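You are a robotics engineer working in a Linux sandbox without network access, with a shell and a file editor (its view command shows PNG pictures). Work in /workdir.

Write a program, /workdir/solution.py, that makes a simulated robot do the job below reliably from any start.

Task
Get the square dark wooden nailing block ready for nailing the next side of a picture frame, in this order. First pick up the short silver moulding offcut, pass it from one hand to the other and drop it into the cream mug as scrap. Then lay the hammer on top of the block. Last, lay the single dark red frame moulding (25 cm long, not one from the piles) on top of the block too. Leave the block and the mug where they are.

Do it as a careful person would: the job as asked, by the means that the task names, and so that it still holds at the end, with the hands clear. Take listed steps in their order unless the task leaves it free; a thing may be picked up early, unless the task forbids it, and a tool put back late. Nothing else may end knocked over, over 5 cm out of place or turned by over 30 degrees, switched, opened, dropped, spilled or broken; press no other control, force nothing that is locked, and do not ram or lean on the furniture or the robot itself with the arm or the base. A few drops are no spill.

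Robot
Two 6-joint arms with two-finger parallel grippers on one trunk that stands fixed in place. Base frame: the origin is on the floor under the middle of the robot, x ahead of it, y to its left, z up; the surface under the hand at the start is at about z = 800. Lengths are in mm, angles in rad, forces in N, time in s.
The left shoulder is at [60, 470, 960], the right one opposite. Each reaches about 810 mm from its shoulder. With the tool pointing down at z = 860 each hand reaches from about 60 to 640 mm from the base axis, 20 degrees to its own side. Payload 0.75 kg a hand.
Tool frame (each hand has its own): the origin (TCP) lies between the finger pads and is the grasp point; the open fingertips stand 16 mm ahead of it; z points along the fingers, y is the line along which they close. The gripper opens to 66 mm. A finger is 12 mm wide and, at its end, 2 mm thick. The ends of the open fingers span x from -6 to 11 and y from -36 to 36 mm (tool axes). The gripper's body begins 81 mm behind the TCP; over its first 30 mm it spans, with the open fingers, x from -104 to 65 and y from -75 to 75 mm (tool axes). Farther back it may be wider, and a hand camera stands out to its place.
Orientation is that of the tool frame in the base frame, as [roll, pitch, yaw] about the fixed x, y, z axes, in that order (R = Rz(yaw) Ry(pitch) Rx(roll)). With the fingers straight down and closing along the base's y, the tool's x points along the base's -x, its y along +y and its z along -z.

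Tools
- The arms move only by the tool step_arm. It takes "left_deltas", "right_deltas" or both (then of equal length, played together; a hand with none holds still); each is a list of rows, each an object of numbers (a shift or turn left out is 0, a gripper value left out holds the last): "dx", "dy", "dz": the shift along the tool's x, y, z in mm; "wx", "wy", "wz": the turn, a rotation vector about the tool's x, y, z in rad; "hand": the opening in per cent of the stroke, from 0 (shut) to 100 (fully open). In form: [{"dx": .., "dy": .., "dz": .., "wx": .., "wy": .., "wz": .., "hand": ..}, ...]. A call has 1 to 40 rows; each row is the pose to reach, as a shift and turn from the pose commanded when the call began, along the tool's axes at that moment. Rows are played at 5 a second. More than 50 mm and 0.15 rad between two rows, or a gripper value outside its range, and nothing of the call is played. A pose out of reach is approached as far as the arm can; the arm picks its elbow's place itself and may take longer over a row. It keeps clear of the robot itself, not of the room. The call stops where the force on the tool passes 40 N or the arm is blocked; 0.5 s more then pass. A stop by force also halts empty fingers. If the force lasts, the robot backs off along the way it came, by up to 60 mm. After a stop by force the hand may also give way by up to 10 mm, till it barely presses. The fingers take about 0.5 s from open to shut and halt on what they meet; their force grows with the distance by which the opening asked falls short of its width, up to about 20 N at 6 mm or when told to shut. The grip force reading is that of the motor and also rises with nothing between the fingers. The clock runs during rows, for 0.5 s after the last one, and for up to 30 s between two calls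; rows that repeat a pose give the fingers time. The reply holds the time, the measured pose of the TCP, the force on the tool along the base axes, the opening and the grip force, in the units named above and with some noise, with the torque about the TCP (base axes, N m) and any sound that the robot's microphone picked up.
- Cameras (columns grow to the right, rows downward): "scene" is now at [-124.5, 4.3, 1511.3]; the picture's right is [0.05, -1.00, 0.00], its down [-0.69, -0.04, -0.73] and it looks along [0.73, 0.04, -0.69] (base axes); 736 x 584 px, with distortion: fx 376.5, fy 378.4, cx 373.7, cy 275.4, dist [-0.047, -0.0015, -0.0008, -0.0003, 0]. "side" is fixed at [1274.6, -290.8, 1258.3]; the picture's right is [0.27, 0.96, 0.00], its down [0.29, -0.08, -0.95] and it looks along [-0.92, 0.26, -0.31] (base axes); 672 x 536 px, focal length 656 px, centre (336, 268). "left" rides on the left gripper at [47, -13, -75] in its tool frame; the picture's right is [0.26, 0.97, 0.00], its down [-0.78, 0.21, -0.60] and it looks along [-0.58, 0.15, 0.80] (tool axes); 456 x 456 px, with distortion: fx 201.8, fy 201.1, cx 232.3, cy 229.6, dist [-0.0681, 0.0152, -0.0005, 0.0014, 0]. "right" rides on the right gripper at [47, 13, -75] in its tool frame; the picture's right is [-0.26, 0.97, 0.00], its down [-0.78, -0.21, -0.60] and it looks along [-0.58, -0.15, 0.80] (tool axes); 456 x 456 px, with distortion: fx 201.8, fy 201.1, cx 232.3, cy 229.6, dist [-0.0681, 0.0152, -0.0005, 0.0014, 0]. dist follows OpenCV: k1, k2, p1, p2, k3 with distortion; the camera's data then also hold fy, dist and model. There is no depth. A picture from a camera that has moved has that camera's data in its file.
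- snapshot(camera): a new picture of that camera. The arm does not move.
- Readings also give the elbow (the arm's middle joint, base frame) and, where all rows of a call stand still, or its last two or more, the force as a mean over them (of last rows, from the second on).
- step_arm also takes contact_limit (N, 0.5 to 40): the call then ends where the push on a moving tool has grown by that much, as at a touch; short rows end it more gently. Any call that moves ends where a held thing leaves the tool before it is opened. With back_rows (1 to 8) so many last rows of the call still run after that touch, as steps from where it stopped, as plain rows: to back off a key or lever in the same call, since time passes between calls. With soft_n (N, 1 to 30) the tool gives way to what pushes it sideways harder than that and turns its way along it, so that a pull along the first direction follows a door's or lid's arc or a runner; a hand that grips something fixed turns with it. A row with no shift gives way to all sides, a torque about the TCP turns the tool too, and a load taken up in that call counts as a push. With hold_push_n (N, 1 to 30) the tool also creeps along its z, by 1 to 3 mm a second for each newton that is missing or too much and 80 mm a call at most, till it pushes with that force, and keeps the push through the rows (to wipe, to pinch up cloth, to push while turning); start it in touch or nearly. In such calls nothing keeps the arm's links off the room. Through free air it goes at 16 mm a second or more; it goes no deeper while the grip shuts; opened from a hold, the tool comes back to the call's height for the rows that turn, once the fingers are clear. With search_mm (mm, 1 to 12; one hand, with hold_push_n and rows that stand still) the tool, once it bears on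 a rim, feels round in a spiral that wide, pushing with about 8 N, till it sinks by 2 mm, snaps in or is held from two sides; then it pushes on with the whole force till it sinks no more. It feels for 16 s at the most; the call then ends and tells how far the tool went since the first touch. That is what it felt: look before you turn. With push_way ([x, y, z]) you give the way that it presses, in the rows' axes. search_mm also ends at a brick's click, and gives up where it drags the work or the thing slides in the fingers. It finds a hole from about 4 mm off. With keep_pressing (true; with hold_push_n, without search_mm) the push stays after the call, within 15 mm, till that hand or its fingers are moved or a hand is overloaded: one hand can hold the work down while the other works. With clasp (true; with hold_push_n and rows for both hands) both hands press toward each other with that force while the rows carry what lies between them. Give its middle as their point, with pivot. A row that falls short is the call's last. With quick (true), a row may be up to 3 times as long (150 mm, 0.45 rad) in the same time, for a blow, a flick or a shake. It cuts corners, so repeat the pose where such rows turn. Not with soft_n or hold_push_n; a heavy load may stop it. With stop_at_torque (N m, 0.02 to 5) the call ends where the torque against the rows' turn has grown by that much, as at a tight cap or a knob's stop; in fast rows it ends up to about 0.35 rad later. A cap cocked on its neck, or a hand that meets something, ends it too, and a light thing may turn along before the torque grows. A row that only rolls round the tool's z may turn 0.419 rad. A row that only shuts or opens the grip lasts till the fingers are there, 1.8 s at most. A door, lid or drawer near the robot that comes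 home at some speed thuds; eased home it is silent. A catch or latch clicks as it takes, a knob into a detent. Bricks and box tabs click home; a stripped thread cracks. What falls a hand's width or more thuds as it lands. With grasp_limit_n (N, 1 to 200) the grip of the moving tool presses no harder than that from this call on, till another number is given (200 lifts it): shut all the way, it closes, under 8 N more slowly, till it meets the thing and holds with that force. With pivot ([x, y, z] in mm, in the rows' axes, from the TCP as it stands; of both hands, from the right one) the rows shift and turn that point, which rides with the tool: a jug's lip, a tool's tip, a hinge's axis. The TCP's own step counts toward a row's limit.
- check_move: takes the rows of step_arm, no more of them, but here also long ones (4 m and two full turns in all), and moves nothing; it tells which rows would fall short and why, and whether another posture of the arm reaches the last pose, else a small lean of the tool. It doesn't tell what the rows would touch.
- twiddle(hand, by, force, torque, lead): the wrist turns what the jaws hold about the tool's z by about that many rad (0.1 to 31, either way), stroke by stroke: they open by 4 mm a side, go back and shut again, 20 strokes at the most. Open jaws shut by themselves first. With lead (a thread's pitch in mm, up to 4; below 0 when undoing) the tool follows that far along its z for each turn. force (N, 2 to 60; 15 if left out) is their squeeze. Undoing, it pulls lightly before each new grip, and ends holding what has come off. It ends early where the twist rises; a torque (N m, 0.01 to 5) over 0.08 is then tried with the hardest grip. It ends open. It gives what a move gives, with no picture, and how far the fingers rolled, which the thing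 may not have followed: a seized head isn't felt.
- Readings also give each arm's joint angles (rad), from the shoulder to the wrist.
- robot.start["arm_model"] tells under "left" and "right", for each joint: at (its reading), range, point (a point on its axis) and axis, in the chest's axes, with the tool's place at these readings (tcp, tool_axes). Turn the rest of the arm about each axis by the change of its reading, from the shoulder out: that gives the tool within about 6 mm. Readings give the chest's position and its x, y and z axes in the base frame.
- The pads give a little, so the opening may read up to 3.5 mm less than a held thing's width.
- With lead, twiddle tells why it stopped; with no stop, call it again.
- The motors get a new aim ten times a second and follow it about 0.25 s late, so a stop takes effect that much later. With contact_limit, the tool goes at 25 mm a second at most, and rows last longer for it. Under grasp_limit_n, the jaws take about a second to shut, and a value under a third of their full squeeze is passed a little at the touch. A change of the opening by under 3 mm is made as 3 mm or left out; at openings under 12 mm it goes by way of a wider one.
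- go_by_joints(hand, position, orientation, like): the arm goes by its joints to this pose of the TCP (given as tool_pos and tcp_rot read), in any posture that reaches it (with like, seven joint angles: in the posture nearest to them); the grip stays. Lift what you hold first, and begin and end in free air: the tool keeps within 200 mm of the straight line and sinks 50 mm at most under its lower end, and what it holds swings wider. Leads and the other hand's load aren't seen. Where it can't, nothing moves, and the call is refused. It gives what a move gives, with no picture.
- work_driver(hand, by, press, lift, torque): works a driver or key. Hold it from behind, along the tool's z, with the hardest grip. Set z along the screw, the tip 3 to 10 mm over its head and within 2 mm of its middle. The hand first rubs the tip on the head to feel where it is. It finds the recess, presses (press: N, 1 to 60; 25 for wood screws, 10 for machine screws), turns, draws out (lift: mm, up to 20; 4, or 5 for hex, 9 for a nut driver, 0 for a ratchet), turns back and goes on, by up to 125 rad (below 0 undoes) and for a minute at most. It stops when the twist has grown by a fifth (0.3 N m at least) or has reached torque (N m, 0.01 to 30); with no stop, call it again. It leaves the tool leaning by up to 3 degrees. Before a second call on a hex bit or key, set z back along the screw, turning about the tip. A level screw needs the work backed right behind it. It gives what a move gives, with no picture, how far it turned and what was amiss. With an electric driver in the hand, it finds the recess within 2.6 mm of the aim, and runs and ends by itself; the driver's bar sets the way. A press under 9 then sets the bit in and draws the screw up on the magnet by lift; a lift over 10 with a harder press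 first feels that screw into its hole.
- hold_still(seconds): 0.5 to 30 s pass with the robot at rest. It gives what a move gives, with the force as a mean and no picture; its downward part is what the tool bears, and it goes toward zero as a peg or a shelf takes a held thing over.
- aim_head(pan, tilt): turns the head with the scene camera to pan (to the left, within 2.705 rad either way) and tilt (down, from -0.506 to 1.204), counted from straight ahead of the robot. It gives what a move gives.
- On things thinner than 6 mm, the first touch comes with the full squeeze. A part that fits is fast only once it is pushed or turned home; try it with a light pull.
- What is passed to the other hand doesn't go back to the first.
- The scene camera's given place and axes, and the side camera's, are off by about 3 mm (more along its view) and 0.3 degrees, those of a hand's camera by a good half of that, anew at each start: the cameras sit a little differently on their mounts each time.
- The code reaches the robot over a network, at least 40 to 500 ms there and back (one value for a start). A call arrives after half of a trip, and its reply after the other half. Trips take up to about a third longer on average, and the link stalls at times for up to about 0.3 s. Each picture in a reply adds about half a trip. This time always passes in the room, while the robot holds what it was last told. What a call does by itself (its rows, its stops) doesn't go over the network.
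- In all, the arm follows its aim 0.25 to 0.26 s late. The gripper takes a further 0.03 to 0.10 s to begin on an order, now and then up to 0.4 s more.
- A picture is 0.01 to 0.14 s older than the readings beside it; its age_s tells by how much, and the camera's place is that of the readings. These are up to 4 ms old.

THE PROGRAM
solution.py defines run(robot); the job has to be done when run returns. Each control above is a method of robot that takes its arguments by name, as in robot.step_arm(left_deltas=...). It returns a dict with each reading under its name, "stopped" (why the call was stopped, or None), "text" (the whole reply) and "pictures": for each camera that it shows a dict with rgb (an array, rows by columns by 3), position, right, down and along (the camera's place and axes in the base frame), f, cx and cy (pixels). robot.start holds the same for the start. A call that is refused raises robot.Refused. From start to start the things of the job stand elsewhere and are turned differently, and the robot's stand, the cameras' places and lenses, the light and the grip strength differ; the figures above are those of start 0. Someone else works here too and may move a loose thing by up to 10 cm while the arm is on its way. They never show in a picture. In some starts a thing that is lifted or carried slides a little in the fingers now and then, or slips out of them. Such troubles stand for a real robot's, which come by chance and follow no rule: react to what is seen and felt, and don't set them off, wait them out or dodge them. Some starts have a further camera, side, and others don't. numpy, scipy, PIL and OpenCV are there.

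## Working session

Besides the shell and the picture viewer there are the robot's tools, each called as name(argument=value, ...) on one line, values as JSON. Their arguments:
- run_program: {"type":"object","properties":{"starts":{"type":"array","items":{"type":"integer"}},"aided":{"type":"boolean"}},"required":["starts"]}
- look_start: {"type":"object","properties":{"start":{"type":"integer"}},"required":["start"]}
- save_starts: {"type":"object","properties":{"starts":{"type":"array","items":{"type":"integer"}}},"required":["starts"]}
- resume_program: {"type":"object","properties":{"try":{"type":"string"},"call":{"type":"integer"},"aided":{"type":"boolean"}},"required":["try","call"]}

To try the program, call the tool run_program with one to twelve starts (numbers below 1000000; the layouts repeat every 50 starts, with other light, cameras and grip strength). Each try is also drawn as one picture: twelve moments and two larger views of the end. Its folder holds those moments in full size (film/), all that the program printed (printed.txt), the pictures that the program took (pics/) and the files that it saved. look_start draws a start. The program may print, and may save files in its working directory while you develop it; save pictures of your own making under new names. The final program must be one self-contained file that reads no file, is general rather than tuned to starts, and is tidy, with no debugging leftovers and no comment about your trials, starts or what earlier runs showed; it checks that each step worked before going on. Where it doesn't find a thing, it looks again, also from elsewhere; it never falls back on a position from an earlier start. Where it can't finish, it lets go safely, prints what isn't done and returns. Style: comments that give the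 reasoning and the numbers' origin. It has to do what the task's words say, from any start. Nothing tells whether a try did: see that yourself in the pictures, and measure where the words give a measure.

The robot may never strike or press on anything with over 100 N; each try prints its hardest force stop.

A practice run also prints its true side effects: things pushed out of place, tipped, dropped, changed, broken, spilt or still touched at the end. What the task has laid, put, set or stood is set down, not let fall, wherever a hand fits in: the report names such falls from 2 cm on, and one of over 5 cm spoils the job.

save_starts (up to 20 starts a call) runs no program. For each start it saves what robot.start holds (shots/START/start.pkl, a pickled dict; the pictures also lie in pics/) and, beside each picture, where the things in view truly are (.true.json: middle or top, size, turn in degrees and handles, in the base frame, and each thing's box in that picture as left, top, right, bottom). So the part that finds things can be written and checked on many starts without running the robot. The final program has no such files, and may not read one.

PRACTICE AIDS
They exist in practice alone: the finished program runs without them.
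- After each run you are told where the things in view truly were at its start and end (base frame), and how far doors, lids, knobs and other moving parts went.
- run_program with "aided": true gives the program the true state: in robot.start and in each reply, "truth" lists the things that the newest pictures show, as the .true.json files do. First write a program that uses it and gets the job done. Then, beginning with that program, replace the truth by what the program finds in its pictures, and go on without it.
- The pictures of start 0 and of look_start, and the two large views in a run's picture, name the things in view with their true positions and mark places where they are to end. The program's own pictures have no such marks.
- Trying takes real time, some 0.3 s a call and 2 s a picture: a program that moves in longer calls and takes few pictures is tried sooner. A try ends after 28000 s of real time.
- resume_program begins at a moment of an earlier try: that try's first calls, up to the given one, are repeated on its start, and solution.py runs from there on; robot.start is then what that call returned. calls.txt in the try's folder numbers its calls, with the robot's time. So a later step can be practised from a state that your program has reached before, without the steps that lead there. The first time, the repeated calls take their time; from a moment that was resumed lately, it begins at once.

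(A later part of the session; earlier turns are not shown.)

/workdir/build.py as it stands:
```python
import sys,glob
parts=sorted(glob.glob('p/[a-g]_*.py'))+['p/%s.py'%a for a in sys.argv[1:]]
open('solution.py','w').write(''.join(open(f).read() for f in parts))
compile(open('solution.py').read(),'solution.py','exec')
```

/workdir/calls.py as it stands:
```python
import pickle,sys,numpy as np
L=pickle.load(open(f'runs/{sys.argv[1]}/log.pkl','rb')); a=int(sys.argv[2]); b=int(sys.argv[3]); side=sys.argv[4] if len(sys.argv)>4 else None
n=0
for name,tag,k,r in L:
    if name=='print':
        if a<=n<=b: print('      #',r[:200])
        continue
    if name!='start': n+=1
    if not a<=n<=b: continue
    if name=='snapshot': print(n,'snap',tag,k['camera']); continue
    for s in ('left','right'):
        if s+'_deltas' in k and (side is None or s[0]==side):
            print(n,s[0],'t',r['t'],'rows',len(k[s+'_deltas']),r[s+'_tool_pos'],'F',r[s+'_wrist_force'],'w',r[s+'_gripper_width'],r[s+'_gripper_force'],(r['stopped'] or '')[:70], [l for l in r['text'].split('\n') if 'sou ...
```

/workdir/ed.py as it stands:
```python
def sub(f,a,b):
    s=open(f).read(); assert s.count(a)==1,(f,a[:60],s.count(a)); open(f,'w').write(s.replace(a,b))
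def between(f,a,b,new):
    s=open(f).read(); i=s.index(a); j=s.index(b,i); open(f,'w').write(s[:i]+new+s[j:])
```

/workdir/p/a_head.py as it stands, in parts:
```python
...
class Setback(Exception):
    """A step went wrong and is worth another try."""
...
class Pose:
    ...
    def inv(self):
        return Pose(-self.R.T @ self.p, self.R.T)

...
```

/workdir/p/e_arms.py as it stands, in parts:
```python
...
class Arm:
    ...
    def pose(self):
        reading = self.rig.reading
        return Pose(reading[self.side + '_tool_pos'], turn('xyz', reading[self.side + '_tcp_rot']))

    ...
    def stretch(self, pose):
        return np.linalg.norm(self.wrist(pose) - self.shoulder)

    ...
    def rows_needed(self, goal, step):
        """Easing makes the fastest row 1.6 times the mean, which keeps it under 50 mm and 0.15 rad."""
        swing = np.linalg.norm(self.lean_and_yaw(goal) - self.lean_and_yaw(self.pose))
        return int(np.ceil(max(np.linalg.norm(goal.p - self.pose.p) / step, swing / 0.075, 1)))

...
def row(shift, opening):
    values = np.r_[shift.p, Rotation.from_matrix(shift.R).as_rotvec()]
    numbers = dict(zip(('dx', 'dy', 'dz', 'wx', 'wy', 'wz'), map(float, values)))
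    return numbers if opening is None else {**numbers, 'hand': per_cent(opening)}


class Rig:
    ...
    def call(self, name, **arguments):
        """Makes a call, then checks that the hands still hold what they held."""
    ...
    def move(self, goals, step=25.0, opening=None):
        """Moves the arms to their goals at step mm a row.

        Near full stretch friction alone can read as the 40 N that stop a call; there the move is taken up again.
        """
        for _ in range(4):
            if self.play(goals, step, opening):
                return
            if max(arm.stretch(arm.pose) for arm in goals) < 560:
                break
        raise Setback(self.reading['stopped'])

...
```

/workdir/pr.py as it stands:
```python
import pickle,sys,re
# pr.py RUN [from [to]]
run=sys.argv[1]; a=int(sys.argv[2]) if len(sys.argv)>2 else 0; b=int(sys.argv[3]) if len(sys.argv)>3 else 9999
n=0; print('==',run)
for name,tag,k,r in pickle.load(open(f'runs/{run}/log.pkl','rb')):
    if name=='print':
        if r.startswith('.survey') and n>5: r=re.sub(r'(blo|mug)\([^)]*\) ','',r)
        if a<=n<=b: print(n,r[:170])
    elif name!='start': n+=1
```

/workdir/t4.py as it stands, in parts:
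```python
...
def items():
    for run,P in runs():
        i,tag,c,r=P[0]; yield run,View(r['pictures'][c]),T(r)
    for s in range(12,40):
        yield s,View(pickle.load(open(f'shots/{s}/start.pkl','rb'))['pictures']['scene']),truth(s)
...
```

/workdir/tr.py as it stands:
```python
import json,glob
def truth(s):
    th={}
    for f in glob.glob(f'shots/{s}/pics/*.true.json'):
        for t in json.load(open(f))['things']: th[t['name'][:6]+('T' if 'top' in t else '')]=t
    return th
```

```bash
cd /workdir && python pr.py 010_start15 | cut -c1-150; python calls.py 010_start15 128 143 r | cut -c1-150; python calls.py 010_start5 80 96 r | cut -c1-150; python pr.py 010_start5 55 | cut -c1-150
```

```text
== 010_start15
3 .survey blo(4 2 0 y1 r0|tNone) mug(5 4 -0 y-0 r0|t0) sil(-7 2 0 y1 r0|t0) red(0 6 0 y-0 r0|t0) ham(-2 3 0 y-0 r0|t0) q0.90/1.0 q1.00/1.0 q1.00/1.0 q
5 .look sil(-12 -2 0 y-3 r0|t0) q1.00/1.0
7 .look sil(-7 -0 0 y-3 r0|t0) q1.00/1.0
9 .look_at_stick setback ['q0.02/0.1']
9 .pick setback ['q0.02/0.1']
9 Setback: the silver offcut is not where it was seen.
13 .survey sil(-7 2 0 y1 r0|t0) red(0 6 0 y-0 r0|t0) ham(-2 3 0 y-0 r0|t0) q0.88/1.0 q1.00/1.0 q1.00/1.0 q0.94/1.0 q0.99/1.0 mug False
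15 .look sil(-9 -9 0 y-3 r0|t0) q1.00/1.0
17 .look sil(-4 -5 0 y-4 r0|t0) q1.00/1.0
19 .look sil(-2 -2 0 y-4 r0|t0) q1.00/1.0
21 .look sil(-2 -1 0 y-4 r0|t0) q1.00/1.0
23 .sink True left 22 xy [-6. -0.] Fz -11.1
27 .lifted left w-1 p0 r0 sil(-2 -2 1 y-3 r-0|t1) w 29.3
35 .offer [-7.  1.  0.] q0.87/0.9 q0.85/1.0
41 .offer [-1.  0.  2.] q0.82/1.0 q0.77/1.0
43 .offer [-1.  0.  0.] q0.89/0.9 q0.86/1.0
48 .passed sil(2 1 -8 y-6 r-1|t50) w 17.1
52 .mug True mug(5 -10 0 y0 r0|t0) sil(-5 -0 -2 y-62 r-31|t87) q1.00/0.7
54 .mug True mug(3 -11 0 y0 r0|t0) sil(-4 2 -1 y-91 r-38|t88) q1.00/0.7
64 .sink False left -4 xy [-0.  0.] Fz 7.1
70 .survey red(0 6 0 y-0 r0|t0) ham(-2 3 0 y-0 r0|t0) q0.93/1.0 q1.00/1.0 q1.00/1.0 q0.94/1.0 mug True
72 .look ham(19 -3 0 y5 r0|t0) q0.86/0.4
74 .look ham(22 -7 0 y4 r0|t0) q0.69/0.4
83 .sink True left 15 xy [ 1. -0.] Fz 8.1
87 pulled hammer
91 .survey red(0 6 0 y0 r0|t0) ham(-3 3 -0 y-0 r0|t0) q0.90/1.0 q1.00/1.0 q1.00/1.0 q0.94/1.0 mug True
93 .look ham(16 -5 -0 y5 r0|t0) q0.90/0.5
95 .look ham(18 -8 -0 y5 r0|t0) q0.78/0.5
101 .sink True left 16 xy [-0. -1.] Fz 8.6
105 pulled hammer
109 .survey red(0 6 0 y-0 r0|t0) ham(-3 4 -0 y-1 r0|t0) q0.97/1.0 q1.00/1.0 q1.00/1.0 q0.97/1.0 mug True
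111 .look ham(11 1 -0 y4 r0|t0) q0.92/0.4
113 .look ham(6 -3 -0 y4 r0|t0) q0.93/0.5
116 .look ham(1 -4 -0 y3 r0|t0) q0.94/0.4
121 .sink True left 16 xy [0. 1.] Fz 9.5
125 .lifted right w-1 p40 r0 ham(1 -6 -4 y3 r0|t3) w 17.5
127 .carried ham(3 -4 2 y2 r0|t1) w 17.5
138 .sink True left 22 xy [2. 0.] Fz 8.5
140 Setback: the right arm fell short.
144 .survey red(0 6 0 y-0 r0|t0) ham(-20 -0 0 y4 r0|t0) q0.88/1.0 q1.00/1.0 q1.00/1.0 q0.69/0.8 mug True
146 .look red(-2 10 0 y-4 r0|t0) q0.99/0.9
148 .look red(-2 6 0 y-4 r0|t0) q1.00/0.8
150 .look red(7 3 0 y-5 r0|t0) q0.98/0.7
152 .look red(7 3 0 y-5 r0|t0) q0.97/0.7
155 .sink True left 21 xy [-0. -0.] Fz -1.1
159 .lifted left w1 p0 r0 red(2 1 1 y-5 r-1|t1) w 28.9
161 .carried red(1 -5 2 y-4 r-0|t3) w 28.9
168 .sink True left 21 xy [ 1. -0.] Fz 2.9
174 .survey red(17 4 0 y0 r0|t0) ham(-20 -0 0 y4 r0|t0) q0.88/1.0 q1.00/1.0 q0.99/0.6 q0.68/0.8 mug True
175 Done.
175 t 292.8 cpu 37
128 snap lay_on_block scene
129 r t 219.9 rows 3 [514.2, 54.6, 903.2] F [3.5, 3.9, 3.3] w 17.5 24.0  []
130 r t 220.9 rows 2 [512.1, 53.6, 891.8] F [-20.1, -28.7, -3.4] w 17.5 24.2  []
131 r t 221.9 rows 2 [513.0, 53.9, 891.2] F [9.5, 14.6, 0.1] w 17.5 24.3  []
132 r t 223.5 rows 5 [514.5, 57.0, 872.0] F [1.5, 4.5, 2.8] w 17.5 24.2  []
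133 r t 224.7 rows 3 [514.0, 53.9, 857.6] F [3.1, 6.6, 1.8] w 17.5 24.3  []
134 r t 225.9 rows 3 [515.3, 54.2, 849.6] F [-18.4, -25.2, 4.0] w 17.5 23.9  []
135 r t 227.2 rows 3 [517.5, 56.2, 849.5] F [-18.1, -26.1, 8.8] w 17.5 23.8  []
136 r t 228.2 rows 2 [517.6, 56.2, 849.3] F [-2.5, -1.2, 10.4] w 17.5 24.0  []
137 r t 229.2 rows 2 [517.4, 55.9, 849.5] F [-6.9, -14.0, 11.3] w 17.5 23.7  []
138 r t 230.3 rows 2 [516.3, 54.9, 849.6] F [-9.2, -16.4, 8.5] w 17.5 23.8  []
      # .sink True left 22 xy [2. 0.] Fz 8.5
139 r t 231.5 rows 2 [512.8, 58.1, 850.1] F [-6.5, -9.9, 9.6] w 35.0 0.1  []
140 r t 233.5 rows 7 [504.3, 45.5, 864.3] F [0.5, 1.7, -9.1] w 35.3 0.0  []
      # Setback: the right arm fell short.
141 r t 235.9 rows 9 [493.5, 29.7, 969.0] F [12.7, 18.5, -0.8] w 35.3 0.1  []
142 r t 241.2 rows 23 [326.5, -474.8, 1077.2] F [0.4, 0.6, -7.8] w 66.1 0.1  []
80 r t 158.8 rows 12 [472.1, -4.3, 922.3] F [-15.7, -23.6, -4.8] w 17.4 25.7  []
81 snap inhand right
      # .carried ham(1 8 -2 y2 r1|t5) w 17.4
82 snap lay_on_block scene
83 r t 161.6 rows 2 [469.8, -3.5, 900.0] F [-5.4, -7.1, 1.3] w 17.4 25.8  []
84 r t 162.8 rows 2 [467.9, -3.7, 896.1] F [6.8, 7.8, 2.6] w 17.4 25.9  []
85 r t 165.5 rows 9 [507.9, 7.8, 860.2] F [-21.5, -27.0, -3.5] w 17.4 25.5  []
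86 r t 167.0 rows 3 [513.5, 8.5, 853.9] F [4.1, 5.3, 4.7] w 17.4 25.7  []
87 r t 168.4 rows 3 [514.1, 9.2, 852.1] F [-13.4, -16.3, 7.3] w 17.4 25.8  []
88 r t 169.8 rows 2 [514.3, 9.4, 851.9] F [6.9, 11.9, 16.5] w 17.4 26.3  []
89 r t 171.0 rows 2 [514.1, 9.3, 852.0] F [-5.0, -5.7, 6.1] w 17.4 25.8  []
      # .sink True left 24 xy [2. 2.] Fz 6.1
90 r t 173.1 rows 2 [513.7, 9.5, 852.0] F [1.1, 0.3, -0.2] w 35.3 0.1  []
      # !! lay_on_block ["right hand out of reach, approached as far as the arm can: row 1 (row 1: the arm can't take that pose from thi"]
91 r t 175.4 rows 7 [507.7, 1.1, 879.9] F [-1.5, -1.6, -8.4] w 35.3 0.0  []
92 r t 177.9 rows 8 [504.2, -4.4, 965.1] F [0.9, 1.0, -7.7] w 35.3 0.1  []
93 r t 183.2 rows 22 [328.9, -475.4, 1079.0] F [4.8, 0.9, -3.7] w 65.9 0.1  []
95 snap survey scene
      # .survey blo(-1 5 0 y1 r-0|tNone) mug(1 -1 0 y0 r0|t0) red(-3 -3 0 y0 r0|t0) ham(6 -2 -4 y2 r-0|t2) q0.94/1.0 q1.00/1.0 q1.00/1.0 q0.82/0.8 mug
== 010_start5
58 .survey red(-3 -3 0 y0 r0|t0) ham(5 0 0 y0 r0|t0) q0.94/1.0 q1.00/1.0 q1.00/1.0 q0.97/1.0 mug True
60 .look ham(14 -1 0 y0 r0|t0) q0.84/0.7
62 .look_at_stick setback ['q0.37/0.3']
62 .pick setback ['q0.37/0.3']
62 Setback: the hammer is not where it was seen.
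66 .survey red(-3 -3 0 y1 r0|t0) ham(3 -0 -0 y1 r0|t0) q0.93/1.0 q1.00/1.0 q1.00/1.0 q0.98/1.0 mug True
68 .look ham(7 3 -0 y1 r0|t0) q0.97/0.8
70 .look ham(4 4 -0 y2 r0|t0) q0.93/0.7
72 .look ham(2 6 -0 y2 r0|t0) q0.94/1.0
75 .sink True left 23 xy [ 0. -0.] Fz 3.4
79 .lifted right w1 p30 r0 ham(2 6 1 y2 r-0|t3) w 17.4
81 .carried ham(1 8 -2 y2 r1|t5) w 17.4
89 .sink True left 24 xy [2. 2.] Fz 6.1
90 !! lay_on_block ["right hand out of reach, approached as far as the arm can: row 1 (row 1: the arm can't take that pose from thi"]
95 .survey red(-3 -3 0 y0 r0|t0) ham(6 -2 -4 y2 r-0|t2) q0.94/1.0 q1.00/1.0 q1.00/1.0 q0.82/0.8 mug True
97 .look red(8 -11 0 y2 r0|t0) q1.00/0.6
99 .look red(-9 -12 0 y3 r0|t0) q1.00/0.7
101 .look red(-12 -9 0 y3 r0|t0) q1.00/0.6
105 .look red(-19 -9 0 y3 r0|t0) q1.00/0.5
109 .sink True left 20 xy [ 3. -1.] Fz 5.1
111 !! pick ['stopped in row 10 (left hand): the held thing left the tool; the commanded pose is now the measured one']
111 .pick setback []
111 Setback: the red moulding slipped in the left hand.
116 .survey red(-4 -3 0 y1 r0|t0) ham(6 -5 -4 y3 r0|t2) q0.94/1.0 q1.00/1.0 q1.00/1.0 q0.82/0.8 mug True
118 .look red(22 -1 0 y2 r0|t0) q0.98/0.7
120 .look red(33 2 0 y1 r0|t0) q0.98/0.7
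122 .look red(36 1 0 y3 r0|t0) q0.98/0.6
124 .look red(18 1 0 y3 r0|t0) q1.00/0.5
128 .sink True left 26 xy [1. 2.] Fz 3.3
132 .lifted left w1 p20 r0 red(8 2 5 y2 r-0|t0) w 29.1
134 .carried red(13 12 1 y2 r-0|t11) w 29.0
141 .sink True left 20 xy [ 1. -1.] Fz 5.8
147 .survey red(-1 4 0 y0 r0|t0) ham(7 -2 -4 y2 r0|t2) q0.92/1.0 q1.00/1.0 q0.95/0.8 q0.78/0.8 mug True
148 Done.
148 t 287.8 cpu 33
```

View /workdir/runs/010_start15/film.png

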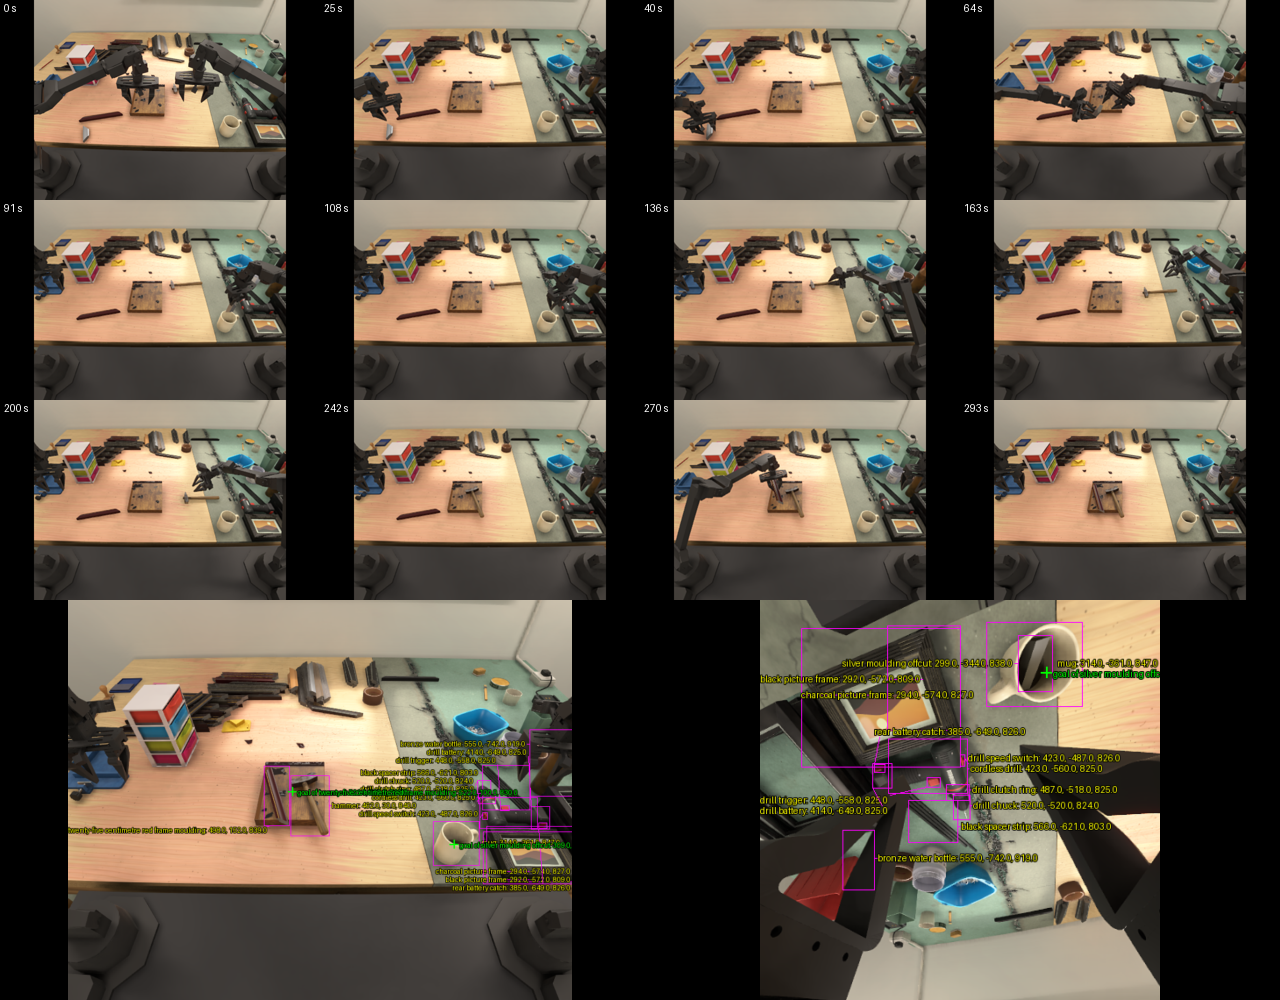

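```bash
cd /workdir && cat u1.py && python u1.py 2>&1 | cut -c1-170
```

```text
from nlib import *
from tr import truth
for s in range(40):
    j=fakejob(); t=truth(s); b=j.bench
    for sh in KEY: b.where[sh]=truepose(sh,t)
    t0=time.process_time(); c,g=min(pick_options(b,j.rig.arms[0],OFFCUT,PITCHES,13)); line='%2d off %3.0f w%2d p%2.0f r%3.0f'%(s,c,g.way,*np.degrees(g[2:]))
    del b.where[OFFCUT]
    for st in (HAMMER,MOULDING):
        p=plan_transfer(b,j.rig.arms,st); q=b.where[BLOCK].inv()@p.place; arm=p.arm
        arm.held=p.grip.tool(st,b.where[st]).inv()@b.where[st]; arm.load=st
        def gap(tool):
            centres, radii = arm.balls(tool, 20); spine = (tool @ arm.held).apply(st.spine)
            return min((b.gap_to_mug(centres) - radii).min(), b.gap_to_mug(spine).min() - 9)
        G=[gap(x) for x in arm.path(p.grip.tool(st,b.where[st]).raised(75),p.release.above(st,p.place),20)]
        line+=' | %s %3.0f w%2d p%2.0f r%3.0f/%3.0f at %3.0f %3.0f %4.0f gap %3.0f %3.0f'%(arm.side[0],p.cost,p.grip.way,*np.degrees([p.grip.pitch,p.grip.roll,p.release.roll]),*q.p[:2],np.degrees(q.yaw),G[0],min(G))
        b.where[st]=p.place
    print(line,'%.1fs'%(time.process_time()-t0),flush=True)
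 0 off   1 w-1 p 0 r  0 | r  31 w 1 p40 r  0/  0 at   5 -30   15 gap 127 127 | l  16 w 1 p 0 r  0/  0 at -35  45    5 gap 451 329 2.5s
 1 off   1 w 1 p 0 r  0 | r  29 w 1 p25 r  0/  0 at   5 -30   15 gap 142 133 | l  21 w-1 p10 r  0/  0 at -35  45 -175 gap 462 273 1.9s
 2 off   2 w 1 p 0 r  0 | r  25 w 1 p25 r  0/  0 at   5 -30   15 gap 110 110 | l  19 w 1 p10 r  0/  0 at -35  45    5 gap 530 349 1.9s
 3 off   0 w-1 p 0 r  0 | r  62 w 1 p 0 r 20/ 20 at   5 -45    5 gap  92  62 | l  19 w 1 p 5 r  0/  0 at -35  45  -10 gap 291 187 2.2s
 4 off   1 w-1 p 0 r  0 | r  23 w-1 p40 r  0/  0 at -20 -45 -175 gap  30  -9 | l  23 w 1 p25 r  0/  0 at -35  45    5 gap 376 159 1.9s
 5 off   0 w-1 p 0 r  0 | r  28 w 1 p30 r  0/  0 at   5 -30   15 gap  77  60 | l  25 w-1 p20 r  0/  0 at -35  45 -175 gap 406 246 1.7s
 6 off   3 w 1 p 0 r  0 | r  47 w-1 p40 r  0/  0 at -60 -65 -160 gap  75  19 | l  24 w-1 p30 r  0/  0 at -30  45 -165 gap 536 290 1.9s
 7 off   2 w-1 p 0 r  0 | r  58 w-1 p40 r  0/  0 at -70 -65 -155 gap  85  16 | l  23 w-1 p 0 r  0/  0 at -30  55 -165 gap 417 259 2.0s
 8 off   2 w 1 p 0 r  0 | r  29 w 1 p40 r  0/  0 at  30 -25   15 gap 147 123 | l  21 w 1 p10 r  0/  0 at -35  45    5 gap 393 246 2.0s
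 9 off   0 w 1 p 0 r  0 | r  29 w 1 p40 r  0/  0 at  15 -35   10 gap 149  91 | l  19 w 1 p 5 r  0/  0 at -35  45   -5 gap 391 222 2.3s
10 off   1 w-1 p 0 r  0 | r  22 w-1 p40 r  0/  0 at -20 -45 -175 gap  92  42 | l  25 w-1 p25 r  0/  0 at -35  45 -175 gap 462 281 2.0s
11 off   2 w 1 p 0 r  0 | r  22 w 1 p10 r  0/  0 at   5 -45    5 gap 137 137 | l  21 w-1 p20 r  0/  0 at -35  45  170 gap 596 328 2.3s
12 off   3 w 1 p 0 r  0 | r  47 w-1 p40 r  0/  0 at -60 -65 -160 gap 116  41 | l  23 w 1 p30 r  0/  0 at -30  45   15 gap 457 245 2.3s
13 off   1 w-1 p 0 r  0 | r  21 w 1 p10 r  0/  0 at   5 -45    5 gap 108 108 | l  23 w-1 p20 r  0/  0 at -35  45  170 gap 511 283 1.8s
14 off   2 w-1 p 0 r  0 | r  31 w-1 p40 r  0/  0 at -25 -55 -165 gap  66  20 | l  19 w-1 p10 r  0/  0 at -30  45 -165 gap 356 203 2.0s
15 off   1 w-1 p 0 r  0 | r 126 w-1 p40 r-24/  0 at -70 -65 -155 gap 129 129 | l  22 w 1 p 0 r  0/  0 at -30  55   15 gap 519 382 2.1s
16 off   3 w 1 p 0 r  0 | r  33 w-1 p40 r  0/  0 at -25 -55 -165 gap  27  13 | l  17 w-1 p10 r  0/  0 at -30  45 -165 gap 410 148 2.5s
17 off   3 w-1 p 0 r  0 | l  32 w-1 p40 r -8/ -8 at -20 -25  165 gap 144 144 | l  23 w 1 p 0 r  0/  0 at -35  50   -5 gap 564 360 2.0s
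18 off   3 w-1 p 0 r  0 | r  47 w-1 p40 r  0/  0 at -60 -65 -160 gap  89   4 | l  24 w-1 p30 r  0/  0 at -30  45 -165 gap 458 242 2.2s
19 off   1 w 1 p 0 r  0 | r  26 w 1 p30 r  0/  0 at  10 -25   15 gap  88  47 | l  26 w-1 p25 r  0/  0 at -35  45 -175 gap 325 189 2.2s
20 off   2 w-1 p 0 r  0 | r  21 w-1 p40 r  0/  0 at -20 -45 -175 gap  48  41 | l  23 w 1 p25 r  0/  0 at -35  45    5 gap 432 250 2.3s
21 off   2 w 1 p 0 r  0 | r  27 w 1 p25 r  0/  0 at   5 -30   15 gap  56  29 | l  20 w 1 p10 r  0/  0 at -35  45    5 gap 264 198 2.0s
22 off   2 w 1 p 0 r  0 | r  27 w 1 p25 r  0/  0 at   5 -30   15 gap 103  70 | l  21 w 1 p 5 r -4/ -4 at -35  45    5 gap 291 202 2.0s
23 off   3 w-1 p 0 r  0 | r  47 w-1 p40 r  0/  0 at -60 -65 -160 gap  34  15 | l  24 w-1 p30 r  0/  0 at -30  45 -165 gap 494 286 2.2s
24 off   2 w-1 p 0 r  0 | r  30 w 1 p40 r  0/  0 at   5 -25   15 gap 157 157 | l  27 w 1 p20 r  0/  0 at -35  50    5 gap 455 322 2.0s
25 off   0 w 1 p 0 r  0 | r  26 w 1 p25 r  0/  0 at   5 -30   15 gap  65  44 | l  19 w 1 p10 r  0/  0 at -35  45    5 gap 365 195 2.0s
26 off   1 w 1 p 0 r  0 | r  25 w 1 p25 r  0/  0 at  45 -25   15 gap 158 111 | l  26 w 1 p25 r  0/  0 at -35  45   -0 gap 400 195 2.0s
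27 off   0 w 1 p 0 r  0 | r  37 w 1 p15 r -4/  0 at   5 -30   15 gap  24  24 | l  19 w 1 p10 r  0/  0 at -35  45    5 gap 494 246 2.4s
28 off   2 w 1 p 0 r  0 | r  39 w 1 p35 r  0/  0 at   5 -30   15 gap 103   8 | l  16 w-1 p 0 r  0/  0 at -35  45 -175 gap 250 148 2.2s
29 off   0 w-1 p 0 r  0 | r  36 w-1 p40 r  0/  0 at -25 -55 -165 gap 162  75 | l  20 w 1 p10 r  0/  0 at -30  45   15 gap 410 205 2.1s
30 off   1 w-1 p 0 r  0 | r  33 w-1 p40 r  0/  0 at -25 -55 -165 gap 130  96 | l  33 w 1 p25 r  0/  0 at -30  45   15 gap 287 286 2.0s
31 off   1 w-1 p 0 r  0 | r  24 w 1 p25 r  0/  0 at   5 -30   15 gap  70  46 | l  20 w 1 p10 r  0/  0 at -35  45    5 gap 367 169 1.9s
32 off   1 w-1 p 0 r  0 | r  59 w-1 p40 r  0/  0 at -70 -65 -155 gap 133   6 | l  20 w 1 p 0 r  0/  0 at -30  55   15 gap 307 202 2.2s
33 off   2 w-1 p 0 r  0 | r  21 w-1 p40 r  0/  0 at -20 -45 -175 gap  75  75 | l  22 w 1 p25 r  0/  0 at -35  45    5 gap 494 253 2.2s
34 off   2 w-1 p 0 r  0 | r  39 w-1 p40 r  0/  0 at -25 -55 -165 gap  24  24 | l  20 w-1 p10 r  0/  0 at -30  45 -165 gap 419 245 1.6s
35 off   0 w 1 p 0 r  0 | r  33 w-1 p40 r  0/  0 at -25 -55 -165 gap 152 152 | l  19 w 1 p10 r  0/  0 at -30  45   15 gap 540 378 1.9s
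36 off   2 w-1 p 0 r  0 | r  29 w 1 p40 r  0/  0 at   5 -25   15 gap  40   8 | l  25 w-1 p20 r  0/  0 at -35  50 -175 gap 385 171 1.9s
37 off   2 w-1 p 0 r  0 | r  86 w 1 p35 r -4/ -2 at   5 -30   15 gap  32  -4 | l  17 w-1 p 0 r  0/  0 at -35  45 -175 gap 365 203 1.9s
38 off   3 w 1 p 0 r  0 | r  24 w 1 p25 r  0/  0 at   5 -25   15 gap  83  83 | l  33 w-1 p35 r  0/  0 at -35  50 -175 gap 499 313 1.7s
39 off   3 w 1 p 0 r  0 | r  22 w 1 p10 r  0/  0 at   5 -45    5 gap  56  24 | l  21 w 1 p20 r  0/  0 at -35  45  -10 gap 352 176 1.6s
```

```bash
cd /workdir && python - <<'E'
from ed import *
f='p/e_arms.py'
s=open(f).read(); i=s.index('''        Near full stretch friction alone can read''')
s=s[:i]+'''        Near full stretch friction alone can hold an arm back or read as the 40 N that stop a call; there the move
        is taken up again.
        """
        for _ in range(4):
            trouble = self.play(goals, step, opening)
            if not trouble:
                return
            if max(arm.stretch(arm.pose) for arm in goals) < 560:
                break
        raise Setback(trouble)

    def play(self, goals, step, opening):
        """Plays the straight ways to the goals; returns what went wrong, if anything.

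        Rows count from the measured pose but are added to the commanded one, so what makes up for sag is kept.
        """
        count = max(arm.rows_needed(goal, step) for arm, goal in goals.items())
        paths = {arm: [arm.pose] + arm.path(arm.pose, goal, count) for arm, goal in goals.items()}
        for first in range(0, count, 36):
            deltas = {}
            for arm, path in paths.items():
                rows = [row(path[first].inv() @ pose, 0 if arm.load else opening) for pose in path[first + 1:first + 37]]
                deltas[arm.side + '_deltas'] = rows + rows[-1:]
            self.call('step_arm', **deltas)
            if self.reading['stopped']:
                return self.reading['stopped']
        if any(np.linalg.norm(arm.pose.p - path[-1].p) > 55 for arm, path in paths.items()):
            return 'an arm fell short'
'''
open(f,'w').write(s)
E
python build.py z_dev
```

```text
(no output)
```

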